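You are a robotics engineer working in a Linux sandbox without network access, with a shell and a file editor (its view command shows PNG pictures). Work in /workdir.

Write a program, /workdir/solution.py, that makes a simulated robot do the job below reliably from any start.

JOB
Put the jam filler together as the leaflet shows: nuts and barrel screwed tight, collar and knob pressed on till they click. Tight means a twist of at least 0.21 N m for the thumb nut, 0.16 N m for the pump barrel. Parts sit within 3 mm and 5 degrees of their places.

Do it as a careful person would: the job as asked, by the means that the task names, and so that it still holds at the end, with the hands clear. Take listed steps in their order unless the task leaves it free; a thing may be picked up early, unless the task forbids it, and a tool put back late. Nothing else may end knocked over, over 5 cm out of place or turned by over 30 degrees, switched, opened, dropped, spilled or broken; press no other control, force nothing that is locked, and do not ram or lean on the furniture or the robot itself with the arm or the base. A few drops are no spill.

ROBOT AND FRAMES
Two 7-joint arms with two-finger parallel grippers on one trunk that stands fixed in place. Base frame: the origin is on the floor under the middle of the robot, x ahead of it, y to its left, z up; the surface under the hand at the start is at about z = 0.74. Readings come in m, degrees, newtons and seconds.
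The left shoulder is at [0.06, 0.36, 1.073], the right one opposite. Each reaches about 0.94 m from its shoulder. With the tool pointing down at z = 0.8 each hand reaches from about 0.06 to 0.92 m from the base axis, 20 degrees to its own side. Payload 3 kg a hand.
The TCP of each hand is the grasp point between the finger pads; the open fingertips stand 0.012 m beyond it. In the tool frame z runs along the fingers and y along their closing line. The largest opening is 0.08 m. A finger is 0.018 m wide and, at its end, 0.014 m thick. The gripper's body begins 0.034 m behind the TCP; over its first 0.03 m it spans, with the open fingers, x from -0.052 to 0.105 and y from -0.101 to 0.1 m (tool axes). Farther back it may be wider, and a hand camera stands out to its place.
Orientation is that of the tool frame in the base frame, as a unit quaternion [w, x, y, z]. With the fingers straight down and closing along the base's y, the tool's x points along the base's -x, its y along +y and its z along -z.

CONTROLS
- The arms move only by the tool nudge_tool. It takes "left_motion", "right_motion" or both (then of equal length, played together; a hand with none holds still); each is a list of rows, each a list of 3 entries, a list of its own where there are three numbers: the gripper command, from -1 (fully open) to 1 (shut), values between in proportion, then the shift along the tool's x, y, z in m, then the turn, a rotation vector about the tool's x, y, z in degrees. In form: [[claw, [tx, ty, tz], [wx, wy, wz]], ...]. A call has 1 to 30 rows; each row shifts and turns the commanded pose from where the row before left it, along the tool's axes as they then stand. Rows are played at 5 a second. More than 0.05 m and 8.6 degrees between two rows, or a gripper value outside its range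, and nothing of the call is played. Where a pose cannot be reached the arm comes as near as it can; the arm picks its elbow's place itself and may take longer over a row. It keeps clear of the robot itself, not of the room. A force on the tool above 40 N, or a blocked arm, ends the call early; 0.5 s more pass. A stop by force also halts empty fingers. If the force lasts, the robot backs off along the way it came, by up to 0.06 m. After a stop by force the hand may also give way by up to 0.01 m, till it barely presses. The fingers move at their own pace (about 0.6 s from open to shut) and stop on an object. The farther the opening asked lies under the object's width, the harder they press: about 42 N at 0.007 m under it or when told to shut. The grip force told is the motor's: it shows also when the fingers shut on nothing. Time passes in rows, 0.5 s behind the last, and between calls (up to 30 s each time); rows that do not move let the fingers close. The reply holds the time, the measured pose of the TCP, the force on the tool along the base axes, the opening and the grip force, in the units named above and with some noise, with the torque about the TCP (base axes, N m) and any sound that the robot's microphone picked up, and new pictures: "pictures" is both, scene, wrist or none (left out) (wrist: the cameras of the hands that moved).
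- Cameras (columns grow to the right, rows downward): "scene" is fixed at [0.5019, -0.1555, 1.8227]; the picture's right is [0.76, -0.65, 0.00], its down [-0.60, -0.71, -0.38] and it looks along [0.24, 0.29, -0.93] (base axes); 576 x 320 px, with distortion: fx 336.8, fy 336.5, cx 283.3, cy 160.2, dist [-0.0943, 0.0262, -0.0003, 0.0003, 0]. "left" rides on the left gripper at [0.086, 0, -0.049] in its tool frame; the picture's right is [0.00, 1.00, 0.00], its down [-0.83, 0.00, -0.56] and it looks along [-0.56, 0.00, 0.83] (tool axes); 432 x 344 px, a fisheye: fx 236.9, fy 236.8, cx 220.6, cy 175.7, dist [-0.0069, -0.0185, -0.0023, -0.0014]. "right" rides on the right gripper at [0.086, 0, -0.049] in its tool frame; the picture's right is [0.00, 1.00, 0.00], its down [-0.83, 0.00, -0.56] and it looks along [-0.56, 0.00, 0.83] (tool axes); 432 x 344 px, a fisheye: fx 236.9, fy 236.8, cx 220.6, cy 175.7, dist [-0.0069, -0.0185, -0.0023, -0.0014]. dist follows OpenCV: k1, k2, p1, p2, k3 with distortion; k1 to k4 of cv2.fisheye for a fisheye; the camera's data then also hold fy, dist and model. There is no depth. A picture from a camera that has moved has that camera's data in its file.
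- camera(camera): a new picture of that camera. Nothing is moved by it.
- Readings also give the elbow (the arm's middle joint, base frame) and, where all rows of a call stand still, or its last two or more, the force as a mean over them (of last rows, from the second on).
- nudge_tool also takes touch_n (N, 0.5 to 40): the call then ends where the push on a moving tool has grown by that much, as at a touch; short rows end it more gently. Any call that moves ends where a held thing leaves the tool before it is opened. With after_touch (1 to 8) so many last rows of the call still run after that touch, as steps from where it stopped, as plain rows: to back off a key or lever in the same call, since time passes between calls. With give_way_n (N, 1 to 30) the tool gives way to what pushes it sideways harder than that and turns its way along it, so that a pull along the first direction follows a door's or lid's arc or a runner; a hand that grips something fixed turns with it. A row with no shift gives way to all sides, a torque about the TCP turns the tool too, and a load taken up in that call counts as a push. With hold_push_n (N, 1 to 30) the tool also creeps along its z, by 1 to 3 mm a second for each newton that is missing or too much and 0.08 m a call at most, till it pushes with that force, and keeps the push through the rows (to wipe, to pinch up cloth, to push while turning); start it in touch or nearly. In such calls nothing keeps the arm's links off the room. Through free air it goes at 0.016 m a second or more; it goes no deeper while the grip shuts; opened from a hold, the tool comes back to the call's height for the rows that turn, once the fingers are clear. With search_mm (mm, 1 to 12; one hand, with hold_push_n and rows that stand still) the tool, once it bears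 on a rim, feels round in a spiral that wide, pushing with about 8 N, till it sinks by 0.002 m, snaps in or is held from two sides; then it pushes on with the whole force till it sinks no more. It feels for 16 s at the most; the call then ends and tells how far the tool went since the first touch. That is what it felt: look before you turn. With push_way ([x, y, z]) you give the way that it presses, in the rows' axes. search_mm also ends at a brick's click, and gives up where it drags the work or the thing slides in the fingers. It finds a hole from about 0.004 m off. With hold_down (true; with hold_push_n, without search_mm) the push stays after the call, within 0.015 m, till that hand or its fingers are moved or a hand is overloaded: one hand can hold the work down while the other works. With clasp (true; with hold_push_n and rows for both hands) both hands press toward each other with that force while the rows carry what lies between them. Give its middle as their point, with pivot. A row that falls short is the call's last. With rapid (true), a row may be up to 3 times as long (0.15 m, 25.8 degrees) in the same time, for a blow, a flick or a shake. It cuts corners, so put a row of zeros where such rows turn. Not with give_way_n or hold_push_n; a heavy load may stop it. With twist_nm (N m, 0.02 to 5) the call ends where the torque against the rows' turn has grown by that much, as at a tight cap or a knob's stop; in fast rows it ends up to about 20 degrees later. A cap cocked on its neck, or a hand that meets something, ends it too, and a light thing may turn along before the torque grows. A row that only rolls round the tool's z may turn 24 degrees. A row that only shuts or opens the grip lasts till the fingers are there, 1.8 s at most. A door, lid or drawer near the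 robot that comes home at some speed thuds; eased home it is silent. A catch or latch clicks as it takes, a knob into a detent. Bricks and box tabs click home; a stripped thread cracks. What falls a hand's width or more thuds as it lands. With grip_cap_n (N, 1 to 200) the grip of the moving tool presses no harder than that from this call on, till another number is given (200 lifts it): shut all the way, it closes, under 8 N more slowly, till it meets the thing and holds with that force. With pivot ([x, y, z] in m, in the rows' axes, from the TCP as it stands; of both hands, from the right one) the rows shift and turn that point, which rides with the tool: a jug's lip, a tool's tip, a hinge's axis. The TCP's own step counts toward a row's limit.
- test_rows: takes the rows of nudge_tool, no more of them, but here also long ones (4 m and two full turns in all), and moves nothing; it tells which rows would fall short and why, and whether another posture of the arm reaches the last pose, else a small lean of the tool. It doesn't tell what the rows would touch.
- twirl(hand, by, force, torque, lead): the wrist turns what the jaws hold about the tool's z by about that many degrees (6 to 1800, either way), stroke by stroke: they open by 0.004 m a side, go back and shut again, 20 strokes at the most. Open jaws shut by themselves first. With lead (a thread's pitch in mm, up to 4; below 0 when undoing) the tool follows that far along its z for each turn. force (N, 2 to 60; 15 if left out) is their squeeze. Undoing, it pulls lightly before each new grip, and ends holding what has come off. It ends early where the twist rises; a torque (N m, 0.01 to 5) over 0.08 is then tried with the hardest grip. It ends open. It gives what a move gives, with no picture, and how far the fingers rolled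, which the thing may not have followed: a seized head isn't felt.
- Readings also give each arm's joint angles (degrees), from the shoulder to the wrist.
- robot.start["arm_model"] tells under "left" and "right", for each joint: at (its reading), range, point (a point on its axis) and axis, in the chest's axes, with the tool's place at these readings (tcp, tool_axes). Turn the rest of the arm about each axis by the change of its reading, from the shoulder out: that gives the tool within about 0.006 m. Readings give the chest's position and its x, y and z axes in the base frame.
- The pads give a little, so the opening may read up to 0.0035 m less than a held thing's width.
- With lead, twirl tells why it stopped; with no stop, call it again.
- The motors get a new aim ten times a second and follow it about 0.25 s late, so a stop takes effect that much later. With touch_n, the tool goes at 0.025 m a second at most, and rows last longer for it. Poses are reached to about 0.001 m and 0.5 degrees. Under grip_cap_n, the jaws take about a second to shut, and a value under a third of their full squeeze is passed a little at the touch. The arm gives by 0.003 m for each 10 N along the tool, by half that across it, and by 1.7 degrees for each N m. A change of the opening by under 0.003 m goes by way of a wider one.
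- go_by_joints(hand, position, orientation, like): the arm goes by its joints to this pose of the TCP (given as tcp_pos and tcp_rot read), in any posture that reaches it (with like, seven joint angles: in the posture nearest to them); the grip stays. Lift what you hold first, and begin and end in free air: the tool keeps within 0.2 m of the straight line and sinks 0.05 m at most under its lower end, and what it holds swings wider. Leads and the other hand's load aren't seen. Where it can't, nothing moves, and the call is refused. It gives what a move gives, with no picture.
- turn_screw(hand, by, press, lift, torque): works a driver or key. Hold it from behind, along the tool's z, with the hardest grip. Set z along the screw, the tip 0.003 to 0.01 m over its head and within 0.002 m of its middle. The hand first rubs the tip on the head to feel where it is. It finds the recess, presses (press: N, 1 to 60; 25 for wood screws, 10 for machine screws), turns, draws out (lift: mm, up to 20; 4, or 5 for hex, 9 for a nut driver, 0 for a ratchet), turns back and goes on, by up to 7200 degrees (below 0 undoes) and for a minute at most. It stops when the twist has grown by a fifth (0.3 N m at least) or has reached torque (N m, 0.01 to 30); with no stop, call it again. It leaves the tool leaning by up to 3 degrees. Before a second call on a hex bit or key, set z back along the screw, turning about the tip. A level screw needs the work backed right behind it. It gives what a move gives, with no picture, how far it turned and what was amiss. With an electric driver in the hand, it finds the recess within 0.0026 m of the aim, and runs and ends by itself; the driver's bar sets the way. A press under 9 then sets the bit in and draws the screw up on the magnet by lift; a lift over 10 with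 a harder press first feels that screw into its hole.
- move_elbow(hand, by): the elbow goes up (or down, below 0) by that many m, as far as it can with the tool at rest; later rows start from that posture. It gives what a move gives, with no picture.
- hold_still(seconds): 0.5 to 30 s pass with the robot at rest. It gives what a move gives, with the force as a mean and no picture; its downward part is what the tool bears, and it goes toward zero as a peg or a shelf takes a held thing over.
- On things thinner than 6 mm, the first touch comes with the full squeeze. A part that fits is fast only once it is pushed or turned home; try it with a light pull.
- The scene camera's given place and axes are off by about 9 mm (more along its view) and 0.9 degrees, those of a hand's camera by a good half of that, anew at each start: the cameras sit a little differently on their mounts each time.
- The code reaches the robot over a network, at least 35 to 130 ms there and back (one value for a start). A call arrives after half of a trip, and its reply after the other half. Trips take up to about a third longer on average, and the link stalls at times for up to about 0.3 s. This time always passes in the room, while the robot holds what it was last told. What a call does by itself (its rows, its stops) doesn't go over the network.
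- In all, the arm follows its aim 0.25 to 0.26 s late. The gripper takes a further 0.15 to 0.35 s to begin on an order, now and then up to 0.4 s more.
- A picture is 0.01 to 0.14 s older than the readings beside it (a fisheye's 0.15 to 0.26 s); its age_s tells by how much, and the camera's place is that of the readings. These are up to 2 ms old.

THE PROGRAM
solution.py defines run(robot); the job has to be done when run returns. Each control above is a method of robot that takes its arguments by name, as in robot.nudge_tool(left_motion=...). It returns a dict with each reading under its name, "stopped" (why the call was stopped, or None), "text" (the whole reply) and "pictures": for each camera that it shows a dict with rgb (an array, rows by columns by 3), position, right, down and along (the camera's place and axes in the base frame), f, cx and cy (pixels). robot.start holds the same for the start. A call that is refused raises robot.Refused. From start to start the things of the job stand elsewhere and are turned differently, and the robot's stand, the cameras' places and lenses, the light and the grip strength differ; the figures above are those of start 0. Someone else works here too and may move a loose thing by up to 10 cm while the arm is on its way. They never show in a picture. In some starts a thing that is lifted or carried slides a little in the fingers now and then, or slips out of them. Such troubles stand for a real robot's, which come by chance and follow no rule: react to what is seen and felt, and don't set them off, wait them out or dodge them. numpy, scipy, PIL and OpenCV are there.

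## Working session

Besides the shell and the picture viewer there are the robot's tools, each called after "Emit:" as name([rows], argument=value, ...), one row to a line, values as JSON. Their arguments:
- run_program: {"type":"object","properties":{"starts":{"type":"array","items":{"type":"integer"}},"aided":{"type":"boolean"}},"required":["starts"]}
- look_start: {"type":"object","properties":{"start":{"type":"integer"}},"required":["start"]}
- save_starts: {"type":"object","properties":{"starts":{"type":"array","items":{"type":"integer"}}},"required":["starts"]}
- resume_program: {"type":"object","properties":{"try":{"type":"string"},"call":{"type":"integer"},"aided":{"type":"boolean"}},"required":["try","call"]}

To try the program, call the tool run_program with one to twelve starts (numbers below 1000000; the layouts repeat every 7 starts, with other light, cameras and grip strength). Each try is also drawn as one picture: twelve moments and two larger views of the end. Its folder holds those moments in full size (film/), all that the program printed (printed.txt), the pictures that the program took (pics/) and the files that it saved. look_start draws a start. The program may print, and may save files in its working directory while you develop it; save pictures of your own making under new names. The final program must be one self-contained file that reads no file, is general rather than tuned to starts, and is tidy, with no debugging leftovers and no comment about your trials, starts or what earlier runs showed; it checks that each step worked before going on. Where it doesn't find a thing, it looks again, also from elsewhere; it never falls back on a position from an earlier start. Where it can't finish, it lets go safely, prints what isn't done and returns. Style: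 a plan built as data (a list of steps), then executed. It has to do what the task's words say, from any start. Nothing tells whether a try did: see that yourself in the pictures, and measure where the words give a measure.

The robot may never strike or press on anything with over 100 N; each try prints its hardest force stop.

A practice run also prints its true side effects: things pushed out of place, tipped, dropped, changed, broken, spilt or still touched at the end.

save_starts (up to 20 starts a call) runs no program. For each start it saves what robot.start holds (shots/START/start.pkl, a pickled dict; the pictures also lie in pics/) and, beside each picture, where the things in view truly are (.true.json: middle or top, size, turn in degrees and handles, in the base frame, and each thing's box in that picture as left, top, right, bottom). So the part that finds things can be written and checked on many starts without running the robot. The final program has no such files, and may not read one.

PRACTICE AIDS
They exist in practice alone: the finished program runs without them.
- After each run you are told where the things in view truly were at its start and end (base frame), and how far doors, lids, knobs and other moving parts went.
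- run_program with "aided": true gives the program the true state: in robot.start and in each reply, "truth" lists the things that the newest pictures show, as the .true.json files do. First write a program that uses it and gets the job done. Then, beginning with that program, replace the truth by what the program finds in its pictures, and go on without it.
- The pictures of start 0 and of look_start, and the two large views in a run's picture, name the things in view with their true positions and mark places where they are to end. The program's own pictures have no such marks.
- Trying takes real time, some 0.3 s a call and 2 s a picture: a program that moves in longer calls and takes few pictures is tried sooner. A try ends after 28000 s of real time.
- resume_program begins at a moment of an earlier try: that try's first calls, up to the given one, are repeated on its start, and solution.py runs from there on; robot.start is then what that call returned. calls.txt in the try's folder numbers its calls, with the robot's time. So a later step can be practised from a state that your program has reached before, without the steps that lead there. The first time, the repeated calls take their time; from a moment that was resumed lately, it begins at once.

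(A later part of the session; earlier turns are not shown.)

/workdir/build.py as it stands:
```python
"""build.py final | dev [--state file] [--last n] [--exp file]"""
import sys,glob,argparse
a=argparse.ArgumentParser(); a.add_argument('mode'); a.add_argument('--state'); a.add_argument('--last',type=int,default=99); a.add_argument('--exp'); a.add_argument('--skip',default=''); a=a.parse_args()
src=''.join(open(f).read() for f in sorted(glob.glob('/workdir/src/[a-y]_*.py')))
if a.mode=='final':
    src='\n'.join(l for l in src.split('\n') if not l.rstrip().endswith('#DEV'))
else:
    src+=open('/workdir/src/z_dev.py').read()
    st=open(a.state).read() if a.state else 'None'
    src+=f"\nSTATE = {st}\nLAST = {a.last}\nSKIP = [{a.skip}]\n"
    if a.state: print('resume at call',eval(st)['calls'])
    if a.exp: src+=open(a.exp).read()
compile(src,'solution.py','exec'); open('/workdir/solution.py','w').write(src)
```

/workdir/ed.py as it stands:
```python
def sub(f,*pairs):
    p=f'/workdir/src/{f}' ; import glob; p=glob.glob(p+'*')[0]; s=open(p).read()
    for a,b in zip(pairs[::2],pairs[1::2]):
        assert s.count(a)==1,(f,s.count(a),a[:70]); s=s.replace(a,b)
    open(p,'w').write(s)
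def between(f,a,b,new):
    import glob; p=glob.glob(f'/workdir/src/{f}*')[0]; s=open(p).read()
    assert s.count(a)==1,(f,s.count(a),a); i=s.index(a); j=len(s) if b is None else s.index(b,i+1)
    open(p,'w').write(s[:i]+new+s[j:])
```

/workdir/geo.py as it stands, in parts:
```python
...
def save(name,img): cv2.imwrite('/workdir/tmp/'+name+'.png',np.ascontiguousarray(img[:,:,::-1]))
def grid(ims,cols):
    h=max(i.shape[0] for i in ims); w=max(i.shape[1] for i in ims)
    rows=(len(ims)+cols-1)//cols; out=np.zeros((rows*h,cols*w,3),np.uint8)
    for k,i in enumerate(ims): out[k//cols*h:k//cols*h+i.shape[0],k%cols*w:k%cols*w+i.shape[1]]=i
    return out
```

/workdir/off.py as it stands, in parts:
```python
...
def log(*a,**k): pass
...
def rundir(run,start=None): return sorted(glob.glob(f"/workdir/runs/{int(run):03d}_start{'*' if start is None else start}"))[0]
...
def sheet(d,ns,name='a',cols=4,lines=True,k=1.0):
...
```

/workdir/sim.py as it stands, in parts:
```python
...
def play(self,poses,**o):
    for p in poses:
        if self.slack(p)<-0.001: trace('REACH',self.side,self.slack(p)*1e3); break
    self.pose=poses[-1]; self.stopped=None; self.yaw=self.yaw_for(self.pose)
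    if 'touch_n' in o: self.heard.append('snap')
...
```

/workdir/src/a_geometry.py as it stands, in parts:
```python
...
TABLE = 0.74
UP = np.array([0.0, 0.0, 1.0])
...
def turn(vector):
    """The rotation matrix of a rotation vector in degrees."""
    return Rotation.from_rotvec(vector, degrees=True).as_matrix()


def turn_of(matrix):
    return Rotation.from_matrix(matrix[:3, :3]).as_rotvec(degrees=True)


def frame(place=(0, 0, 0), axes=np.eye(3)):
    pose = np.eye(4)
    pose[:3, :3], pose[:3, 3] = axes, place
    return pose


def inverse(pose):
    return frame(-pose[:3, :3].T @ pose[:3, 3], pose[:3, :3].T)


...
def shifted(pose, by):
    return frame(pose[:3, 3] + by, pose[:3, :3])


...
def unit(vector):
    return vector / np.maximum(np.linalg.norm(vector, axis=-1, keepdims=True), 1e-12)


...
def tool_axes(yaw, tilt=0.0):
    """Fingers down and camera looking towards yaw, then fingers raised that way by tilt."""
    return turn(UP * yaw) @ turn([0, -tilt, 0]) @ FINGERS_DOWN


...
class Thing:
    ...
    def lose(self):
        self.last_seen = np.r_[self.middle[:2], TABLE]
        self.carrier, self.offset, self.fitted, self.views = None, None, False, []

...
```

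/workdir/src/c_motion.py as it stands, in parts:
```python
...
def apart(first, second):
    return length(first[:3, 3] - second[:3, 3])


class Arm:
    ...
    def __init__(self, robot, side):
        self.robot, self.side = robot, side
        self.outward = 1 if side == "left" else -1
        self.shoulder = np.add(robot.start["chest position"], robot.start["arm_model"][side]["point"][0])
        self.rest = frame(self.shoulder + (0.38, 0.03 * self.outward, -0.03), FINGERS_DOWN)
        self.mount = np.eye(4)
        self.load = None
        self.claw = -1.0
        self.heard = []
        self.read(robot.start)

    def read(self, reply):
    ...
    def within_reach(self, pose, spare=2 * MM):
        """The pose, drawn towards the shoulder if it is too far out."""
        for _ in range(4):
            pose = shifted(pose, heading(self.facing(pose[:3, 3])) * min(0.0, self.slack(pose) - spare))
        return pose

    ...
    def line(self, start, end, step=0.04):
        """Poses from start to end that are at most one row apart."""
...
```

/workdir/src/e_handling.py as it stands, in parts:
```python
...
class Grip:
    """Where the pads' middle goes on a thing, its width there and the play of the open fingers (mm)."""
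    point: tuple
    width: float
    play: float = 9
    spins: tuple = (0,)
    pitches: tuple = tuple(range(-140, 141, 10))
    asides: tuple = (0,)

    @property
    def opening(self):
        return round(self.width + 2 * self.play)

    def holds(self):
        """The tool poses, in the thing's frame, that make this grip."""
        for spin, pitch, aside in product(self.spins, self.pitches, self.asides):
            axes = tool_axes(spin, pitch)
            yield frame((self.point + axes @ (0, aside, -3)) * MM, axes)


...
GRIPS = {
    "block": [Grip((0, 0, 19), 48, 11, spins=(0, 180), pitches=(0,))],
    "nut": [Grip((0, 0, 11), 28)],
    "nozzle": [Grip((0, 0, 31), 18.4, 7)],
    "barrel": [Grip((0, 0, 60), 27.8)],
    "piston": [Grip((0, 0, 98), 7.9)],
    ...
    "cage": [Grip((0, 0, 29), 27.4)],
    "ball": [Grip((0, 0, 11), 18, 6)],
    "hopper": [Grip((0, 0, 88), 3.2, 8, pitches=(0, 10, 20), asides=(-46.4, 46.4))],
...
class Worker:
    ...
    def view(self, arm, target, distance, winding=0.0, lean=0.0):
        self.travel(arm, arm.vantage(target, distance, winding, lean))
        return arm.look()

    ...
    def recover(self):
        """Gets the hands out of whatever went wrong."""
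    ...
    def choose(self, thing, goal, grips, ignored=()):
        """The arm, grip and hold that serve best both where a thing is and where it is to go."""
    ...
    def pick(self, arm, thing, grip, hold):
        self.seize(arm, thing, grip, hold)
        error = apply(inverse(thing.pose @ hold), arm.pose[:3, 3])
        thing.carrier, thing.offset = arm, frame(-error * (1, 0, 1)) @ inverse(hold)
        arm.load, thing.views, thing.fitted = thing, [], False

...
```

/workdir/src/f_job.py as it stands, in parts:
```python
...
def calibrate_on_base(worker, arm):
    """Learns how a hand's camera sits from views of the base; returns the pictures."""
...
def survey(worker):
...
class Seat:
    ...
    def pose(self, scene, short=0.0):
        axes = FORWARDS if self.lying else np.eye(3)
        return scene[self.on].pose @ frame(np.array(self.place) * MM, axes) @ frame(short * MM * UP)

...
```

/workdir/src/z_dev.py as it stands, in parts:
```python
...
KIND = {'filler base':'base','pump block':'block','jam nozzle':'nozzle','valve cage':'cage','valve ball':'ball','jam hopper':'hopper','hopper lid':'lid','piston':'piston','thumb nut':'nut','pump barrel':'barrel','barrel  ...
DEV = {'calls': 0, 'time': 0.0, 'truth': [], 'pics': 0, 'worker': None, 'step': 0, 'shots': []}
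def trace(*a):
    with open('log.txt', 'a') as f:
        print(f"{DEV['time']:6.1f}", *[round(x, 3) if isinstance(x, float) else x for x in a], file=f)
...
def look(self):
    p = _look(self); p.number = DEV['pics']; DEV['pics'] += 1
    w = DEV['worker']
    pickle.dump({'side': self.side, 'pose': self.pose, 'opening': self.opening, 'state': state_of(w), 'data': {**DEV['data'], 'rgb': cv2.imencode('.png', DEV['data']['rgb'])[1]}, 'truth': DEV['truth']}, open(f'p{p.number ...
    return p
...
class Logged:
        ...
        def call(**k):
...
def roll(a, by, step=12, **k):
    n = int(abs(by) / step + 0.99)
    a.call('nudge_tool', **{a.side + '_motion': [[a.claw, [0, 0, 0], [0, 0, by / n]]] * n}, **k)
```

```bash
cd /workdir && W=200 V=1 ./lg 20 22 '=====.17' | cut -c1-200 | head -70
```

```text
1335.3 ===== 17 valve ball into the cage
1337.0 MARK 17 call 494
1337.0 choose ball right 0 33.383 -49 30 30
1342.1 #495 l 11 [ 432.8 391.1 1042.8] y0.5 t0.5 F 0.9 -0.5 -0.2 M 0.03 -0.02 -0.03 w 39.3 0.0
1342.9 #496 l 1 [ 441.8 389.6 1042. ] y-0.1 t0.4 F -0.4 -1.0 -1.1 M 0.0 0.01 0.04 w 39.3 0.0
1346.9 #497 r 15 [ 746.3 -201.7 811. ] y62.0 t29.8 F -0.9 -0.2 0.0 M -0.02 0.03 0.01 w 29.9 0.1
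1347.9 confirm ball q 0.72 pic 80 [ 744.5 -203.6 750. ] yaw -88.0 d [ 1.1 -0.7 0. ] err [-1.5 -0.6 0. ] tyaw -87.0 ttilt 0
1351.0 #500 r 12 {touch_n: 4} [ 744.1 -202.9 763.1] y62.0 t29.8 F 0.3 -0.4 0.0 M -0.02 -0.02 -0.02 w 29.9 0.1
1352.0 confirm ball q 0.98 pic 81 [ 745.9 -203.3 750. ] yaw -88.5 d [1.4 0.4 0. ] err [-0.1 -0.3 0. ] tyaw -87.0 ttilt 0
1352.9 #503 r 1 [ 746. -202.3 763.6] y61.6 t30.3 F -0.2 0.2 0.7 M 0.02 -0.01 -0.02 w 29.9 0.0
1354.1 #504 r 1 [ 746.1 -202.2 763.7] y61.4 t30.2 F 0.5 1.1 0.3 M 0.02 -0.14 0.09 w 17.1 42.0
1361.5 #505 r 30 [691.2 214.6 907.3] y166.6 t30.0 F 0.0 0.0 -0.2 M 0.02 0.01 0.02 w 16.5 42.4
1362.4 #506 r 2 [690. 214.1 858.9] y166.6 t29.9 F 0.5 0.3 0.1 M 0.02 -0.02 -0.03 w 16.5 41.7
1363.5 held ball q 0.86 pic 82 [698.5 212. 838.1] yaw 16.7 lean [0.4 0.6] d [ 7.7 -1.7 -6.6] err [10.6 -2.1 -9.9] tyaw 19.0 ttilt 1
1363.5 confirm base q 0.82 pic 82 [677.5 171.7 740. ] yaw -72.6 d [ 0.5 -1. 0. ] err [ 0.5 -1.3 1.8] tyaw -73.0 ttilt 0
1367.0 #509 r 3 [682.1 216.6 867.2] y167.3 t30.5 F -0.6 0.2 -0.4 M -0.02 0.03 0.0 w 16.5 41.8
1368.0 #510 r 2 [680. 216.7 856.9] y167.3 t30.5 F 0.6 -0.6 -0.1 M -0.01 0.01 -0.02 w 16.5 42.7
1368.7 #511 r 1 [680.9 216.4 856.4] y167.3 t30.5 F 0.3 -0.3 0.3 M 0.0 0.0 0.01 w 16.5 41.8
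1370.1 #512 r 4 {touch_n: 2} [681.2 216.4 852. ] y167.1 t30.5 F 0.1 -0.9 0.3 M 0.03 0.0 0.02 w 16.5 42.3
1370.1 felt [-0.344 -0.1382 35.0961]
1371.5 #513 r 1 [681.2 216.4 852.1] y167.1 t30.5 F 0.7 -0.8 -0.1 M -0.02 -0.02 -0.01 w 28.5 0.1
1372.9 #514 r 4 [681.8 215.6 891.9] y167.1 t30.5 F 0.4 1.4 -0.6 M -0.03 0.02 -0.03 w 28.5 0.0 heard: thud, thud
1378.9 #515 r 27 [ 439.3 -389.1 1044.1] y-0.2 t0.1 F -0.2 0.0 0.5 M -0.01 0.02 0.01 w 28.5 0.0
1382.3 #516 l 13 [778.3 193.7 876. ] y-13.2 t0.2 F 0.0 -0.4 -0.2 M 0.01 -0.01 -0.02 w 39.3 0.1
1383.4 confirm base q 0.94 pic 83 [676.9 173.3 740. ] yaw -73.2 d [-0.2 0.8 0. ] err [-0.1 0.3 1.8] tyaw -73.0 ttilt 0
1383.4 sound ball q 0.52 pic 83 [690.4 215. 821.3] yaw -73.2 lean [-0. 0.] d [ 0. 0. 24.6] err [ 964.4 -597. 821.3] tyaw -4.0 ttilt 32
1383.4 short 24.592
1383.4 ===== 18 hopper over the cage
1385.2 MARK 18 call 519
1385.2 choose hopper right 0 45.933 -3 10 10
1390.1 #520 l 13 [ 437. 388.8 1044. ] y0.2 t0.5 F 0.3 -0.3 0.2 M -0.04 -0.03 0.03 w 39.3 0.0
1392.9 #521 r 10 [ 609.8 -239.2 874.6] y15.3 t9.9 F -1.0 -0.5 0.4 M 0.0 0.02 -0.01 w 19.6 0.1
1393.9 confirm hopper q 0.91 pic 84 [ 622.5 -285.7 740. ] yaw 1.0 d [-0.4 -0.2 0. ] err [-0.5 -0.7 0.1] tyaw -83.0 ttilt 0
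1396.8 #524 r 11 {touch_n: 4} [ 609.6 -241.8 830.7] y15.7 t10.0 F 0.4 -0.6 -0.1 M 0.0 0.06 0.01 w 19.6 0.0
1397.9 confirm hopper q 0.92 pic 85 [ 622.3 -285.5 740. ] yaw 5.0 d [-0.2 0.2 0. ] err [-0.7 -0.5 0.1] tyaw -83.0 ttilt 0
1398.9 #527 r 1 [ 607. -242.1 830.6] y20.5 t10.0 F 0.3 0.6 -0.2 M -0.01 0.01 0.01 w 19.6 0.1
1399.6 #528 r 1 [ 605.7 -242.8 830.7] y20.4 t10.0 F 0.7 -0.3 -0.1 M -0.01 -0.01 0.02 w 19.6 0.1
1400.8 #529 r 1 [ 605.4 -242.8 830.7] y20.3 t9.9 F -1.2 0.2 -0.4 M 0.01 0.06 -0.03 w 3.0 42.1
1406.9 #530 r 26 [ 642.9 207.2 1033.6] y91.1 t9.7 F -0.6 0.7 -1.2 M 0.03 0.12 0.01 w 3.0 42.6 right hand out of reach, approached as far as the arm can: row 21 (row 21: the arm is stretched; short by 
1406.9 SETBACK the right hand did not arrive (out of reach)
1410.6 #533 r 5 [642.6 211.3 934.4] y91.5 t10.0 F -0.5 -0.2 -2.0 M -0.02 0.09 0.0 w 3.0 42.2
1411.7 held hopper q 0.98 pic 86 [688.3 212.6 843.8] yaw 76.4 lean [ 0.1 -0.3] d [-0.6 -1.1 -0.2] err [-1. -0.5 -0.1] tyaw -14.0 ttilt 0
1411.7 confirm base q 0.85 pic 86 [677. 172.4 740. ] yaw -72.6 d [ 0.1 -0.8 0. ] err [-0. -0.6 1.8] tyaw -73.0 ttilt 0
1415.7 #536 r 2 [644.5 211.7 922.5] y92.5 t9.9 F -0.2 -0.1 -2.2 M 0.0 0.02 -0.03 w 3.0 42.4
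1416.4 #537 r 1 [643.9 212.8 923.9] y92.5 t9.9 F 0.9 0.2 -1.6 M 0.0 0.1 0.03 w 3.0 41.9
1417.2 #538 r 1 [644.7 211.6 924.5] y92.5 t9.9 F 0.7 0.4 -0.9 M -0.02 0.08 0.02 w 3.0 41.7
1421.2 #539 r 17 {touch_n: 4} [644.4 212.3 902.7] y92.5 t9.9 F -0.2 -0.1 -1.8 M 0.01 0.09 0.02 w 3.0 42.1 TOUCH17
1421.2 felt [-0.2249 -0.3676 0.3093]
1422.3 #540 r 1 [644.3 212.4 902.8] y92.5 t9.9 F -0.4 -0.2 0.1 M 0.04 0.01 0.0 w 15.0 0.1
1423.8 #541 r 4 [644.7 212.1 942.7] y92.5 t9.9 F 0.1 0.4 0.2 M -0.01 0.0 0.03 w 15.0 0.0
1424.9 confirm base q 0.89 pic 87 [676.9 172.4 740. ] yaw -72.5 d [-0.1 -0. 0. ] err [-0.1 -0.6 1.8] tyaw -73.0 ttilt 0
1424.9 sound hopper q 0.85 pic 87 [689.9 214.4 811.7] yaw -72.5 lean [ 0. -0.2] d [-0. 0.1 0.4] err [-0.3 -0.7 -0.2] tyaw -13.0 ttilt 0
1424.9 short 0.426
1424.9 TRUE jam hopper [0.69, 0.215, 0.862] -13.0 0 [0.812, 0.912] [-37.2 -0.8 82. ]
1424.9 ===== 19 lid onto the hopper
1426.9 MARK 19 call 544
1426.9 choose lid left 0 49.987 0 0 0
1435.7 #545 r 19 [ 440.9 -392.3 1042.5] y0.0 t0.3 F 0.0 -1.0 -0.4 M 0.02 -0.02 0.01 w 15.0 0.2
1438.6 #546 l 11 [672.6 451.9 816.2] y8.1 t0.2 F 0.3 -0.2 -0.7 M 0.0 0.04 0.0 w 41.1 0.1
1439.6 confirm lid q 0.98 pic 88 [670.7 451.9 740. ] yaw 9.5 d [-1.5 0.2 0. ] err [-1.3 -0.1 -0.2] tyaw -77.0 ttilt 0
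1440.5 #549 l 1 [670.7 451.7 814.7] y9.5 t0.4 F 0.0 0.0 0.4 M 0.0 0.03 0.03 w 41.1 0.1
1443.5 #550 l 12 {touch_n: 4} [670.4 453. 769.3] y9.5 t0.3 F 0.1 -0.6 1.0 M 0.02 0.02 -0.02 w 41.1 0.1
1444.5 confirm lid q 0.83 pic 89 [670.9 451.7 740. ] yaw 8.9 d [ 0.2 -0.2 0. ] err [-1.1 -0.3 -0.2] tyaw -77.0 ttilt 0
1445.6 #553 l 1 [670.5 452.2 769.6] y9.5 t0.2 F -0.9 -0.9 0.1 M 0.0 -0.02 0.04 w 41.1 0.0
1446.7 #554 l 1 [670.5 452.1 769.7] y9.5 t0.1 F -0.1 -0.8 -0.1 M -0.04 -0.03 -0.03 w 22.4 42.1
1451.1 #555 l 16 [687.5 210.3 953.4] y-12.4 t0.2 F 0.0 0.3 0.0 M 0.01 -0.05 -0.02 w 22.3 41.8
1452.1 held lid q 0.86 pic 90 [687.5 210.4 923.6] yaw -12.3 lean [-0.2 -1. ] d [-0.4 -0.1 0.3] err [-1.8 0.4 -0.6] tyaw -99.0 ttilt 0
1452.1 confirm base q 0.91 pic 90 [676.2 172.5 740. ] yaw -73.2 d [-0.7 0.1 0. ] err [-0.8 -0.5 1.8] tyaw -73.0 ttilt 0
1455.6 #558 l 3 [691.5 216.4 953.3] y-13.2 t1.0 F 0.4 -0.2 -0.2 M 0.01 -0.01 0.0 w 22.3 41.6
1456.3 #559 l 1 [691.7 213.3 943.9] y-13.2 t1.1 F 0.3 -0.2 0.2 M -0.02 0.04 -0.01 w 22.3 42.0
```

```bash
cd /workdir && grep -E 'ball|hopper over' runs/020_start2[35]/log.txt | grep -v found | cut -c1-170 | sed 's/runs.020_//; s/.log.txt//'; python3 -c "
from off import *
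ims=[]
import off
def one(s,n):
    sheet(rundir(20,s),[n],cols=1); return cv2.imread('tmp/a.png')[:,:,::-1]
import re
def pic(s,pat): return int(re.findall(pat+r' q \S+ pic (\d+)',open(rundir(20,s)+'/log.txt').read())[-1])
save('a',grid([one(22,82),one(22,83),one(23,pic(23,'held ball')),one(23,pic(23,'sound ball')),one(25,pic(25,'held ball')),one(25,pic(25,'sound ball')),one(19,36),one(18,24)],4))"
```

```text
start23:1338.4 ===== 17 valve ball into the cage
start23:1340.3 choose ball right 0 37.229 59 30 30
start23:1351.0    confirm ball q 0.62 pic 80 [ 766.6 -199.5  750. ] yaw -91.6 lean [0. 0.] d [ 1.3 -0.3  0. ] err [ 0.6 -0.5  0. ] tyaw -91.0 ttilt 0
start23:1355.2    confirm ball q 0.87 pic 81 [ 766.5 -199.4  750. ] yaw -92.2 lean [0. 0.] d [-0.2  0.1  0. ] err [ 0.5 -0.4  0. ] tyaw -91.0 ttilt 0
start23:1369.9    held ball q 0.89 pic 82 [687.4 209.3 845.2] yaw 128.4 lean [-0.3 -0.2] d [ 0.1 -0.4 -0.1] err [ 0.4 -0.7 -0.8] tyaw 130.0 ttilt 1
start23:1390.9    sound ball q 1.00 pic 83 [687.1 209.2 839.3] yaw -66.3 lean [-1.  -0.3] d [-0.1  0.3 42.6] err [ 0.   0.3 25.3] tyaw 134.0 ttilt 14
start23:1390.9 ===== 18 hopper over the cage
start25:1248.5 ===== 17 valve ball into the cage
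start25:1250.3 choose ball right 0 31.829 81 40 40
start25:1261.5    confirm ball q 0.74 pic 77 [ 781.  -240.2  750. ] yaw -86.8 lean [0. 0.] d [3.1 4.  0. ] err [1.  0.8 0. ] tyaw -87.0 ttilt 0
start25:1266.5    confirm ball q 0.79 pic 78 [ 780.6 -240.5  750. ] yaw -87.0 lean [0. 0.] d [-0.4 -0.3  0. ] err [0.6 0.5 0. ] tyaw -87.0 ttilt 0
start25:1283.0    held ball q 0.92 pic 79 [694.6 214.8 846.9] yaw 150.2 lean [ 0.2 -0.4] d [ 1.5 -0.3  0.9] err [ 0.6 -0.3 -1.1] tyaw 151.0 ttilt 6
start25:1301.4    sound ball q 0.66 pic 80 [692.2 215.2 832.4] yaw -74.5 lean [-0.3 -0.1] d [-0.   0.1 35.7] err [ 0.2  1.3 18.4] tyaw 151.0 ttilt 7
start25:1301.4 ===== 18 hopper over the cage
```

View /workdir/tmp/a.png

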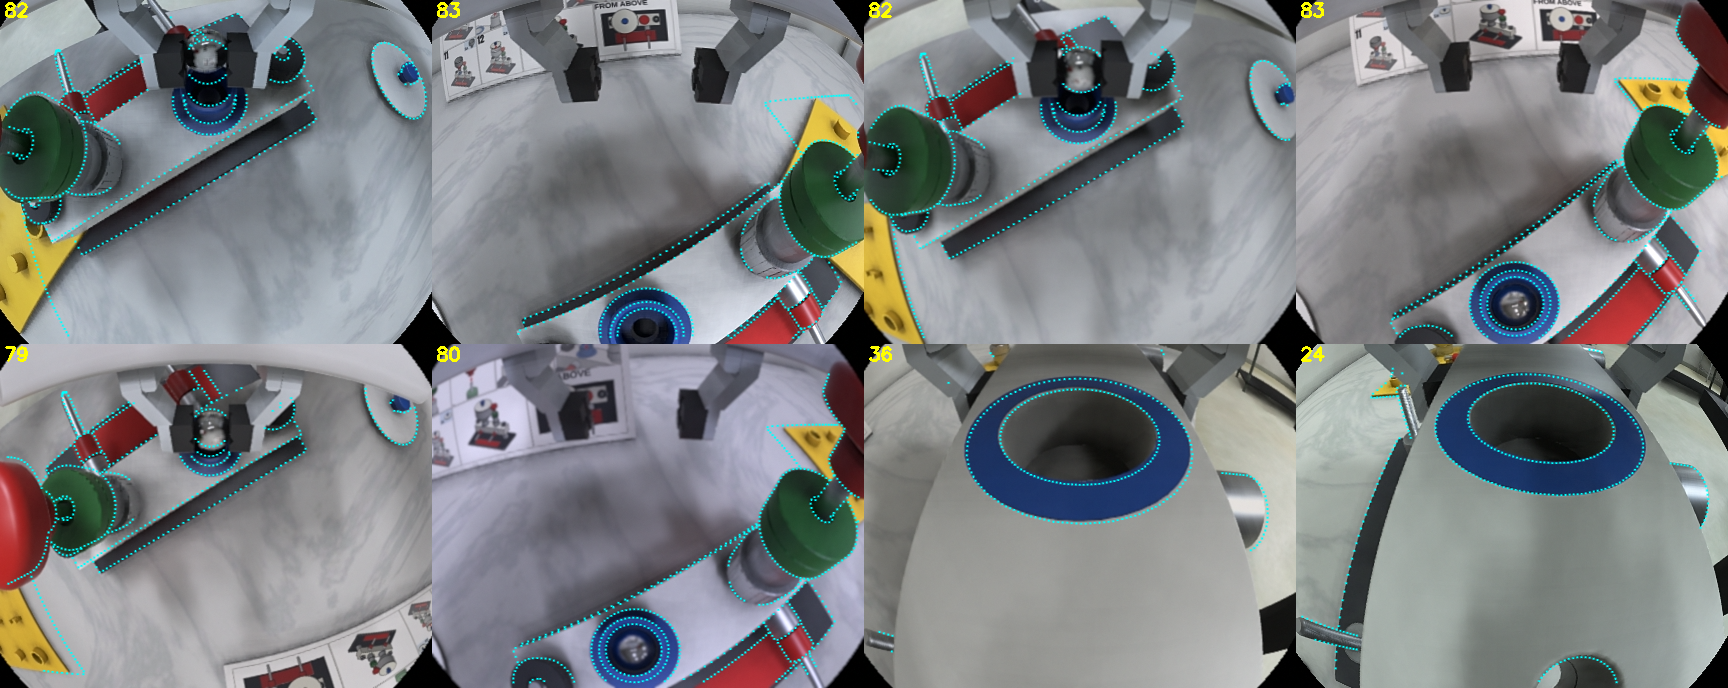

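```bash
cd /workdir && grep -h 'out of reach, ' runs/020*/log.txt | cut -c1-330; W=200 ./lg 20 17 '=====.13' | head -32; W=200 ./lg 20 15 '=====.5' | head -32;  W=200 ./lg 20 24 '=====.4' | head -22
```

```text
1406.9 #530 r 26  [ 642.9  207.2 1033.6] y91.1 t9.7 F -0.6 0.7 -1.2 M 0.03 0.12 0.01 w 3.0 42.6 right hand out of reach, approached as far as the arm can: row 21 (row 21: the arm is stretched; short by 0.004 m and 1.0 degrees)
1415.5 #516 l 25  [ 579.3 -232.3 1025.4] y-57.6 t0.1 F 0.0 0.3 -2.0 M -0.05 0.05 0.03 w 2.5 25.1 left hand out of reach, approached as far as the arm can: row 9 (row 9: the arm would meet the other arm; short by 0.012 m and 0.0 degrees)
1135.1 ===== 13 piston into the barrel
1137.0 choose piston right 0 43.902 -5 30 30
1159.2 held piston q 0.89 pic 63 [725.9 162.2 879.6] yaw -82.9 lean [ 0.2 -0.7] d [ 1.5 1.5 -0.2] err [ 0.3 1. -0.4] tyaw -82.0 ttilt 0
1167.8 #396 r 30 {touch_n: 4} [724.9 160.7 935.3] y37.0 t29.2 F -1.4 -0.8 -1.7 M -0.11 0.1 -0.01 w 7.4 40.1 TOUCH27
1167.8 felt [-0.3063 0.8975 40.4085]
1187.8 #397 r 5 {hp: 8, search_mm: 3} [724.7 159. 894.6] y35.9 t30.6 F 1.9 3.5 6.8 M 0.3 -0.25 -0.06 w 7.3 40.0 went: [-0.0004, -0.0022, -0.0005]
1187.8 searched [-0.1059 2.3443 -0.1971]
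1192.7 sound piston q 0.87 pic 64 [725.6 161.9 802.9] yaw -68.1 lean [-0.3 -0.3] d [-0. 0. 9.2] err [0.3 0.2 8.9] tyaw -75.0 ttilt 0
1192.7 short 9.221
1192.7 TRUE piston [0.725, 0.162, 0.85] -75.0 0 [0.794, 0.906] [35.7 -0.8 70. ]
1192.7 SETBACK the piston is 9 mm short of its place
1198.5 choose piston left 0 49.806 -6 0 0
1221.2 #416 l 9 {touch_n: 4} [726.2 161.8 903.4] y-23.1 t0.1 F 0.0 0.1 0.6 M -0.06 -0.01 0.02 w 7.1 39.5 TOUCH4
1221.2 felt [ 0.4784 -0.1266 9.2208]
1238.5 #417 l 5 {hp: 8, search_mm: 3} [723.7 161.1 902.1] y-23.9 t0.7 F 2.0 -0.4 6.8 M 0.0 -0.1 0.01 w 7.3 39.9 went: [-0.0031, -0.0003, -0.001]
1238.5 searched [ 0.692 -1.5919 7.9239]
1255.3 #418 l 5 {hp: 8, search_mm: 3} [723.6 159.4 901.2] y-23.7 t0.8 F 1.4 2.4 7.6 M 0.22 -0.11 0.02 w 7.3 40.1 went: [0.0002, -0.0017, -0.0011]
1255.3 searched [ 1.7282 -1.9872 7.0261]
1260.7 SETBACK the piston does not go in
1265.3 held piston q 0.93 pic 67 [728.5 161.9 872.8] yaw -68.1 lean [2.2 4.4] d [ 2.2 -0.4 -8. ] err [ 5.8 -2.3 -1.4] tyaw -53.0 ttilt 2
1272.4 #428 l 30 {touch_n: 4} [715.7 165.8 963.8] y-22.9 t5.1 F 0.4 -0.1 -0.6 M 0.01 0.01 -0.03 w 7.0 40.5 TOUCH13
1272.4 felt [ 0.8132 0.1121 62.1742]
1284.0 #429 l 5 {hp: 8, search_mm: 3} [720.7 165.6 955.7] y-23.0 t4.8 F 0.7 -0.4 -0.9 M -0.02 0.06 0.0 w 7.0 39.8 went: [0.005, -0.0003, -0.0076] SANK
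1284.0 searched [ 2.8872 3.8817 54.0189]
1290.0 #430 l 5 {hp: 8, search_mm: 3} [722.1 164.8 948.3] y-22.5 t5.1 F 0.9 -2.3 0.0 M -0.05 -0.02 0.05 w 7.0 40.1 went: [0.0011, -0.0004, -0.0073] SANK
1290.0 searched [ 4.5333 5.157 46.667 ]
1292.8 SETBACK the piston does not go in
 254.0 ===== 5 left thumb nut onto its stud
 256.8 choose left nut left 0 44.437 -4 10 10
 273.2 #136 l 11 [708.7 271.3 858.6] y-11.3 t10.6 F -0.1 -0.6 2.3 M 0.09 0.06 0.02 w 0.4 27.6 heard: thud stopped in row 11 (left hand): the held thing left the tool
 273.2 SETBACK the left hand did not arrive (stopped in row 11 (left hand): the held thing left the tool
 274.3 DROPPED left nut [0.7095 0.2734 0.8489]
 280.7 LOST [([0.7, 0.338, 0.747], -94.0, 0), ([0.854, 0.295, 0.747], 80.0, 180)]
 284.8 LOST [([0.7, 0.338, 0.747], -94.0, 0), ([0.854, 0.295, 0.747], 80.0, 180)]
 284.8 choose left nut left 0 44.461 -4 10 10
 292.7 confirm left nut q 0.55 pic 33 [849.8 295.7 740. ] yaw 65.8 d [-1.4 -0.8 0. ] err [-4.2 0.7 0.3] tyaw 80.0 ttilt 180
 292.7 SETBACK the left nut is not where it was
 300.4 LOST [([0.7, 0.338, 0.747], -94.0, 0), ([0.854, 0.295, 0.747], 80.0, 180)]
 304.5 LOST [([0.7, 0.338, 0.747], -94.0, 0), ([0.854, 0.295, 0.747], 80.0, 180)]
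 304.5 choose left nut left 0 44.522 0 10 10
 313.2 confirm left nut q 0.56 pic 36 [849.8 295.3 740. ] yaw 85.0 d [-2.1 0.4 0. ] err [-4.2 0.3 0.3] tyaw 80.0 ttilt 180
 318.4 confirm left nut q 0.42 pic 37 [848.7 295.2 740. ] yaw 86.2 d [-1.1 -0.1 0. ] err [-5.3 0.2 0.3] tyaw 80.0 ttilt 180
 318.4 SETBACK the left nut is not where it was
 208.7 ===== 4 block onto the studs
 216.8 choose block left 0 42.151 -105 0 0
 231.6 #111 l 15 [814.9 405.9 871.8] y-94.8 t0.5 F 0.3 0.1 2.7 M 0.1 0.02 -0.03 w 0.0 24.3 stopped in row 8 (left hand): the held thing left the tool
 231.6 SETBACK the left hand did not arrive (stopped in row 8 (left hand): the held thing left the tool
 232.7 DROPPED block [0.806 0.409 0.8634]
 241.4 LOST [([0.847, 0.445, 0.756], -104.0, 0)]
 245.5 LOST [([0.847, 0.445, 0.756], -104.0, 0)]
 245.5 SETBACK no hand can take the block to its place
 269.3 SETBACK no hand can take the block to its place
```

```bash
cd /workdir && grep -h -B3 -A0 'SETBACK the .* not where' runs/020_start2[235]/log.txt | cut -c1-170; grep -h 'sound lid\|TRUE hopper lid\|sound cage\|TRUE valve' runs/020*/log.txt | cut -c1-170; grep -h -A3 '===== 16' runs/020_start1[68]/log.txt | cut -c1-150;  grep -h 'choose cage' runs/020*/log.txt
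```

```text
1211.6 #416 r 18  [ 442.2 -389.1 1044.6] y-0.2 t0.1 F 0.5 0.8 -1.0 M 0.01 0.02 0.02 w 18.9 0.0
1216.0 #417 l 16  [582.8   7.3 801.7] y-54.6 t0.2 F -0.9 0.0 -0.1 M -0.01 -0.01 0.04 w 54.8 0.1
1217.0    confirm collar q 0.01 pic 65 [585.1   7.1 740. ] yaw 65.4 lean [0. 0.] d [-0.1 -0.6  0. ] err [-68.9  35.1  -0. ] tyaw -91.0 ttilt 0
1217.0 SETBACK the collar is not where it was
--
 253.1 choose left nut left 0 47.872 4 0 0
 258.5 #128 l 13  [759.5 354.1 797.9] y3.7 t0.3 F -0.8 -0.3 1.1 M 0.02 -0.02 -0.01 w 46.1 0.0
 259.6    confirm left nut q 0.06 pic 29 [761.5 354.  740. ] yaw 48.6 lean [0. 0.] d [0.8 0.  0. ] err [-39.5  84.    0.3] tyaw -91.0 ttilt 0
 259.6 SETBACK the left nut is not where it was
--
 219.3 choose left nut left 0 47.864 4 0 0
 225.4 #111 l 14  [753.8 335.5 799.5] y1.6 t0.3 F -0.6 -0.2 -0.7 M -0.02 0.01 0.0 w 45.9 0.2
 226.4    confirm left nut q 0.03 pic 26 [752.6 333.6 740. ] yaw 46.7 lean [0. 0.] d [-1.6 -1.8  0. ] err [-51.4  68.6   0.3] tyaw -77.0 ttilt 0
 226.4 SETBACK the left nut is not where it was
1335.3    sound cage q 0.91 pic 79 [690.6 214.3 794.3] yaw -73.2 lean [0.3 1.1] d [ 0.1 -0.   0.6] err [-1.1  0.2  0.5] tyaw -60.0 ttilt 0
1335.3    TRUE valve cage [0.692, 0.214, 0.812] -60.0 0 [0.794, 0.831] [-35.7   0.9  32. ]
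1464.1    sound lid q 0.84 pic 91 [689.6 214.2 904.1] yaw -73.1 lean [ 0.2 -0.3] d [-0.2 -0.4  0.6] err [-0.5  0.1 -0.1] tyaw -100.0 ttilt 0
1464.1    TRUE hopper lid [0.69, 0.214, 0.921] -100.0 0 [0.904, 0.938] [-36.3  -1.1 141. ]
1338.4    sound cage q 0.80 pic 79 [687.7 208.8 793.2] yaw -66.6 lean [-0.3  0.3] d [ 0.   0.  -0.5] err [-0.2 -0.1 -0.6] tyaw -61.0 ttilt 0
1338.4    TRUE valve cage [0.688, 0.209, 0.812] -61.0 0 [0.794, 0.831] [-36.2   0.6  32. ]
1468.9    sound lid q 0.91 pic 91 [688.1 209.3 904.9] yaw -66.5 lean [0.2 0.3] d [ 0.1 -0.   1.4] err [-0.8  0.3  0.7] tyaw -96.0 ttilt 0
1468.9    TRUE hopper lid [0.689, 0.209, 0.921] -96.0 0 [0.904, 0.938] [-35.8   1.5 141. ]
1248.5    sound cage q 0.79 pic 76 [692.2 214.6 793.3] yaw -74.6 lean [-0.1  1.1] d [ 0.1 -0.  -0.4] err [ 0.5  0.6 -0.5] tyaw -33.0 ttilt 0
1248.5    TRUE valve cage [0.692, 0.214, 0.812] -33.0 0 [0.794, 0.831] [-34.9  -0.   32. ]
1389.3    sound lid q 0.76 pic 88 [692.3 215.3 905.7] yaw -74.8 lean [-0.8  0.6] d [0.1 0.1 2.2] err [-0.6 -0.5  1.5] tyaw -117.0 ttilt 0
1389.3    TRUE hopper lid [0.693, 0.216, 0.921] -117.0 0 [0.904, 0.938] [-36.5   1.5 141. ]
1229.5 ===== 16 valve cage into the blue ring
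1231.1 MARK 16  call 475
1231.1 choose cage left 0 43.689 1 10 10
1237.2 #476 l 15  [766.3 551.3 818. ] y15.7 t9.9 F -0.6 -1.0 1.2 M 0.03 -0.02 0.01 w 45.4 0.1
--
1214.0 ===== 16 valve cage into the blue ring
1215.8 MARK 16  call 444
1215.8 choose cage left 0 43.809 2 10 10
1222.7 #445 l 14  [767.2 482.5 819. ] y11.6 t9.9 F -0.1 -0.2 0.4 M 0.04 0.02 0.0 w 45.2 0.1
 186.3 choose cage left 0 49.687 3 0 0
1231.1 choose cage left 0 43.689 1 10 10
1215.8 choose cage left 0 43.809 2 10 10
 184.4 choose cage left 0 49.735 3 0 0
1302.5 choose cage left 0 43.411 27 10 10
1304.5 choose cage left 0 43.693 0 10 10
1208.0 choose cage left 0 43.796 3 10 10
```

```bash
cd /workdir
python3 - <<'E'
from ed import *
sub('e_','''    asides: tuple = (0,)
''','''    asides: tuple = (0,)
    depth: float = 3
''','(0, aside, -3)','(0, aside, -self.depth)','Grip((0, 0, 11), 18, 6)','Grip((0, 0, 9), 18, 6, depth=7.5)')
sub('c_','(0.38, 0.03 * self.outward, -0.03)','(0.33, 0.1 * self.outward, -0.03)')
E
cat > exp/drops.py <<'E'

def experiment(w):
    L, R, sc = w.left, w.right, w.scene
    rng = np.random.default_rng(int(abs(L.pose[0, 3]) * 1e4 + abs(R.pose[1, 3]) * 1e5))
    P = np.array([0.6, 0, 1.02])
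    for a in (90, 45):
        tl = frame(P, turn([-a, 0, 0]) @ tool_axes(0)); tr = frame(P, turn([a, 0, 0]) @ tool_axes(90))
        if a == 45:
            tl = frame(P, turn([-a, 0, 0]) @ tool_axes(-90)); tr = tr @ frame((0, 0, -0.012)); tr = frame(tr[:3, 3] + (0, -0.02, 0.02), tr[:3, :3])
        try:
            L.claw = 1 - 28 / 40; R.claw = 1 - 46 / 40
            if a == 45: L.claw = R.claw = 0.3; tl = tl @ frame((0, 0, -0.01))
            R.play(R.line(R.pose, tr @ frame((0, 0, -0.15)))); L.play(L.line(L.pose, tl)); R.play(R.line(R.pose, tr, 0.01))
            trace('MEET', a, apart(L.pose, tl), apart(R.pose, tr), turn_of(inverse(tl) @ L.pose), turn_of(inverse(tr) @ R.pose))
            R.look(); L.look()
            R.play(R.line(R.pose, tr @ frame((0, 0, -0.15)), 0.02))
            L.play(L.line(L.pose, L.rest)); R.play(R.line(R.pose, R.rest))
        except Setback as e: trace('SETBACK', e)
    L.grip(0.08); R.grip(0.08)
    survey(w); calibrate_on_base(w, R)
    for name in ('left nozzle', 'right nozzle', 'hopper', 'ball', 'barrel', 'piston', 'knob', 'collar', 'cage', 'left nut', 'right nut', 'lid'):
        t = sc[name]
        try:
            c = w.choose(t, t.pose, [replace(GRIPS[t.kind][0], pitches=(0, 10, 20, 30))])
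            if c is None: trace('SKIP', name); continue
            arm, grip, hold = c
            w.pick(arm, t, grip, hold)
            up = shifted(arm.pose, UP * rng.uniform(0.05, 0.1))
            way = unit(np.array([0.7, 0.17, 0]) - arm.pose[:3, 3] * (1, 1, 0))
            poses = [arm.within_reach(p) for p in arm.line(arm.pose, up, 0.025) + arm.line(up, shifted(up, way * 0.12))]
            k = len(poses) - int(rng.integers(3, 7))
            steps = [inverse(b) @ a for b, a in zip([arm.pose] + poses, poses)]
            arm.call('nudge_tool', **{arm.side + '_motion': [[1 if i < k else -0.5, s[:3, 3].tolist(), turn_of(s).tolist()] for i, s in enumerate(steps)]})
            old = t.middle - arm.pose[:3, 3] + up[:3, 3]
            t.lose(); arm.load = None; arm.claw = -1
            near = np.r_[old[:2], TABLE]
            n0 = DEV['pics']
            for wi, le in ((0, 0), (-80, 15), (60, 15)): w.view(arm, near, 0.26, wi, le)
            trace('DROP', name, n0, near, k, len(poses), [(x['centre'], x['yaw'], x['tilt']) for x in DEV['truth'] if KIND.get(x['name']) == t.kind])
        except Setback as e:
            trace('SETBACK', name, e); w.recover()
E
python3 build.py dev --exp exp/drops.py
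```

```text
(no output)
```

Emit:
run_program(starts=[1,2,3,4,6], aided=true)

```text
start 1: the program ran to its end; ended at 420 s after 232 calls; force stops 0; side effects: none; picture: runs/021_start1/film.png
truly, at the start (base frame, m): filler base middle [0.757, 0.166, 0.784], turned -62.0 degrees; pump block middle [0.87, 0.479, 0.756], turned -108.0 degrees; jam nozzle middle [0.747, -0.043, 0.762], turned -87.0 degrees; jam nozzle middle [0.75, -0.113, 0.762], turned -87.0 degrees; valve cage middle [0.775, 0.49, 0.758], turned -79.0 degrees; valve ball middle [0.747, -0.203, 0.759], turned -87.0 degrees; jam hopper middle [0.842, -0.194, 0.796], turned -87.0 degrees; hopper lid middle [0.672, 0.452, 0.757], turned -77.0 degrees; piston middle [0.85, -0.033, 0.802], turned -87.0 degrees; thumb nut middle [0.7, 0.338, 0.747], turned -94.0 degrees; thumb nut middle [0.877, 0.343, 0.747], turned -88.0 degrees; pump barrel middle [0.853, -0.098, 0.783], turned -87.0 degrees; barrel collar middle [0.586, 0.006, 0.748], turned -89.0 degrees; pump knob middle [0.64, -0.087, 0.755], turned -95.0 degrees
truly, at the end (base frame, m): filler base middle [0.757, 0.166, 0.784], turned -62.0 degrees; pump block middle [0.87, 0.479, 0.756], turned -108.0 degrees; jam nozzle middle [0.75, -0.042, 0.762], turned -89.0 degrees; jam nozzle middle [0.75, -0.113, 0.762], turned -88.0 degrees; valve cage middle [0.774, 0.493, 0.758], turned -79.0 degrees; valve ball middle [0.747, -0.203, 0.759], turned -87.0 degrees; jam hopper middle [0.827, -0.156, 0.796], turned -74.0 degrees; hopper lid middle [0.675, 0.417, 0.757], turned -78.0 degrees; piston middle [0.806, 0.038, 0.756], turned -149.0 degrees; thumb nut middle [0.701, 0.264, 0.759], turned -93.0 degrees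; thumb nut middle [0.897, 0.381, 0.747], turned 24.0 degrees; pump barrel middle [0.853, -0.098, 0.783], turned -87.0 degrees; barrel collar middle [0.605, 0.037, 0.748], turned -88.0 degrees; pump knob middle [0.684, -0.061, 0.757], turned -61.0 degrees
stop
step 0 time 420.3 pics 59 real 565

start 2: the program ran to its end; ended at 402 s after 216 calls; force stops 0; side effects: none; picture: runs/021_start2/film.png
truly, at the start (base frame, m): filler base middle [0.812, 0.155, 0.784], turned -109.0 degrees; pump block middle [0.844, 0.427, 0.756], turned -86.0 degrees; jam nozzle middle [0.778, -0.04, 0.762], turned -91.0 degrees; jam nozzle middle [0.776, -0.11, 0.762], turned -91.0 degrees; valve cage middle [0.765, 0.549, 0.758], turned -114.0 degrees; valve ball middle [0.767, -0.199, 0.759], turned -91.0 degrees; jam hopper middle [0.862, -0.196, 0.796], turned -91.0 degrees; hopper lid middle [0.662, 0.45, 0.757], turned -80.0 degrees; piston middle [0.881, -0.037, 0.802], turned -91.0 degrees; thumb nut middle [0.658, 0.296, 0.747], turned -105.0 degrees; thumb nut middle [0.761, 0.354, 0.747], turned -88.0 degrees; pump barrel middle [0.879, -0.102, 0.783], turned -91.0 degrees; barrel collar middle [0.604, 0.034, 0.748], turned -82.0 degrees; pump knob middle [0.671, -0.103, 0.755], turned -75.0 degrees; draining board middle [0.824, -0.126, 0.752], turned -91.0 degrees
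truly, at the end (base frame, m): filler base middle [0.812, 0.155, 0.784], turned -109.0 degrees; pump block middle [0.844, 0.427, 0.756], turned -86.0 degrees; jam nozzle middle [0.777, -0.039, 0.762], turned -91.0 degrees; jam nozzle middle [0.776, -0.109, 0.762], turned -91.0 degrees; valve cage middle [0.767, 0.55, 0.758], turned -114.0 degrees; valve ball middle [0.767, -0.2, 0.759], turned -91.0 degrees; jam hopper middle [0.862, -0.198, 0.796], turned -97.0 degrees; hopper lid middle [0.663, 0.45, 0.757], turned -80.0 degrees; piston middle [0.954, 0.094, 0.748], turned 34.0 degrees; thumb nut middle [0.722, 0.262, 0.747], turned -130.0 degrees; thumb nut middle [0.732, 0.29, 0.747], turned -87.0 degrees; pump barrel middle [0.879, -0.102, 0.783], turned -91.0 degrees; barrel collar middle [0.606, -0.027, 0.748], turned -95.0 degrees; pump knob middle [0.672, -0.095, 0.755], turned -75.0 degrees
stop
step 0 time 401.6 pics 55 real 546

start 3: the program ran to its end; ended at 432 s after 233 calls; force stops 0; side effects: none; picture: runs/021_start3/film.png
truly, at the start (base frame, m): filler base middle [0.787, 0.187, 0.784], turned -109.0 degrees; pump block middle [0.915, 0.453, 0.756], turned -98.0 degrees; jam nozzle middle [0.758, -0.008, 0.762], turned -91.0 degrees; jam nozzle middle [0.757, -0.078, 0.762], turned -91.0 degrees; valve cage middle [0.799, 0.534, 0.758], turned -86.0 degrees; valve ball middle [0.748, -0.168, 0.759], turned -91.0 degrees; jam hopper middle [0.843, -0.164, 0.796], turned -91.0 degrees; hopper lid middle [0.665, 0.46, 0.757], turned -116.0 degrees; piston middle [0.861, -0.005, 0.802], turned -91.0 degrees; thumb nut middle [0.823, 0.393, 0.747], turned -109.0 degrees; thumb nut middle [0.827, 0.455, 0.747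], turned -76.0 degrees; pump barrel middle [0.86, -0.07, 0.783], turned -91.0 degrees; barrel collar middle [0.588, -0.003, 0.748], turned -99.0 degrees; pump knob middle [0.619, -0.108, 0.755], turned -101.0 degrees; draining board middle [0.804, -0.094, 0.752], turned -91.0 degrees
truly, at the end (base frame, m): filler base middle [0.787, 0.187, 0.784], turned -109.0 degrees; pump block middle [0.915, 0.453, 0.756], turned -98.0 degrees; jam nozzle middle [0.757, -0.008, 0.762], turned -91.0 degrees; jam nozzle middle [0.756, -0.078, 0.762], turned -91.0 degrees; valve cage middle [0.802, 0.536, 0.758], turned -87.0 degrees; valve ball middle [0.747, -0.167, 0.759], turned -91.0 degrees; jam hopper middle [0.842, -0.165, 0.796], turned -94.0 degrees; hopper lid middle [0.651, 0.456, 0.757], turned -115.0 degrees; piston middle [0.876, -0.059, 0.753], turned 36.0 degrees; thumb nut middle [0.796, 0.353, 0.747], turned 74.0 degrees; thumb nut middle [0.807, 0.38, 0.752], turned 60.0 degrees; pump barrel middle [0.859, -0.07, 0.783], turned -91.0 degrees; barrel collar middle [0.587, -0.004, 0.748], turned -99.0 degrees; pump knob middle [0.678, -0.102, 0.755], turned -98.0 degrees
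stop
step 0 time 432.0 pics 59 real 574

start 4: the program ran to its end; ended at 414 s after 233 calls; force stops 0; side effects: none; picture: runs/021_start4/film.png
truly, at the start (base frame, m): filler base middle [0.77, 0.162, 0.784], turned -68.0 degrees; pump block middle [0.844, 0.432, 0.756], turned -96.0 degrees; jam nozzle middle [0.78, -0.081, 0.762], turned -87.0 degrees; jam nozzle middle [0.783, -0.151, 0.762], turned -87.0 degrees; valve cage middle [0.766, 0.481, 0.758], turned -81.0 degrees; valve ball middle [0.78, -0.241, 0.759], turned -87.0 degrees; jam hopper middle [0.875, -0.232, 0.796], turned -87.0 degrees; hopper lid middle [0.672, 0.455, 0.757], turned -98.0 degrees; piston middle [0.882, -0.071, 0.802], turned -87.0 degrees; thumb nut middle [0.752, 0.335, 0.747], turned -84.0 degrees; thumb nut middle [0.642, 0.338, 0.747], turned -87.0 degrees; pump barrel middle [0.885, -0.136, 0.783], turned -87.0 degrees; barrel collar middle [0.658, -0.038, 0.748], turned -110.0 degrees; pump knob middle [0.648, -0.114, 0.755], turned -119.0 degrees; draining board middle [0.832, -0.164, 0.752], turned -87.0 degrees
truly, at the end (base frame, m): filler base middle [0.77, 0.162, 0.784], turned -68.0 degrees; pump block middle [0.844, 0.432, 0.756], turned -96.0 degrees; jam nozzle middle [0.779, -0.082, 0.762], turned -88.0 degrees; jam nozzle middle [0.783, -0.152, 0.762], turned -88.0 degrees; valve cage middle [0.758, 0.454, 0.758], turned -81.0 degrees; valve ball middle [0.78, -0.241, 0.759], turned -87.0 degrees; jam hopper middle [0.874, -0.233, 0.796], turned -90.0 degrees; hopper lid middle [0.673, 0.453, 0.757], turned -98.0 degrees; piston middle [0.87, -0.083, 0.808], turned -85.0 degrees; thumb nut middle [0.734, 0.274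, 0.759], turned -84.0 degrees; thumb nut middle [0.681, 0.328, 0.747], turned -118.0 degrees; pump barrel middle [0.885, -0.137, 0.783], turned -87.0 degrees; barrel collar middle [0.669, -0.023, 0.748], turned -114.0 degrees; pump knob middle [0.593, -0.156, 0.755], turned 13.0 degrees; jam filler leaflet middle [1.031, 0.37, 0.873], turned -94.0 degrees
stop
step 0 time 413.7 pics 59 real 545

start 6: the program ran to its end; ended at 377 s after 207 calls; force stops 1, the hardest at 40 N; side effects: none; picture: runs/021_start6/film.png
truly, at the start (base frame, m): filler base middle [0.761, 0.171, 0.784], turned -66.0 degrees; pump block middle [0.861, 0.43, 0.756], turned -91.0 degrees; jam nozzle middle [0.841, -0.059, 0.762], turned -117.0 degrees; jam nozzle middle [0.809, -0.122, 0.762], turned -117.0 degrees; valve cage middle [0.772, 0.516, 0.758], turned -57.0 degrees; valve ball middle [0.762, -0.199, 0.759], turned -117.0 degrees; jam hopper middle [0.85, -0.237, 0.796], turned -117.0 degrees; hopper lid middle [0.664, 0.432, 0.757], turned -59.0 degrees; piston middle [0.935, -0.101, 0.802], turned -117.0 degrees; thumb nut middle [0.783, 0.364, 0.747], turned -122.0 degrees; thumb nut middle [0.781, 0.441, 0.747], turned -85.0 degrees; pump barrel middle [0.906, -0.159, 0.783], turned -117.0 degrees; barrel collar middle [0.609, 0.0, 0.748], turned -83.0 degrees; pump knob middle [0.622, -0.141, 0.755], turned -71.0 degrees; draining board middle [0.845, -0.157, 0.752], turned -117.0 degrees
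truly, at the end (base frame, m): filler base middle [0.758, 0.17, 0.784], turned -64.0 degrees; pump block middle [0.861, 0.43, 0.756], turned -91.0 degrees; jam nozzle middle [0.9, -0.029, 0.762], turned -105.0 degrees; jam nozzle middle [0.881, -0.096, 0.762], turned -105.0 degrees; valve cage middle [0.768, 0.504, 0.758], turned -57.0 degrees; valve ball middle [0.851, -0.181, 0.759], turned -106.0 degrees; jam hopper middle [0.951, -0.176, 0.799], turned -104.0 degrees; hopper lid middle [0.662, 0.433, 0.757], turned -58.0 degrees; piston middle [1.001, -0.051, 0.802], turned -105.0 degrees; thumb nut middle [0.819, 0.252, 0.751], turned -8.0 degrees; thumb nut middle [0.754, 0.345, 0.754], turned -5.0 degrees; pump barrel middle [0.986, -0.11, 0.785], turned -102.0 degrees; barrel collar middle [0.609, 0.009, 0.748], turned -80.0 degrees; pump knob middle [0.609, -0.034, 0.755], turned 107.0 degrees
stop
step 0 time 377.1 pics 49 real 512
```

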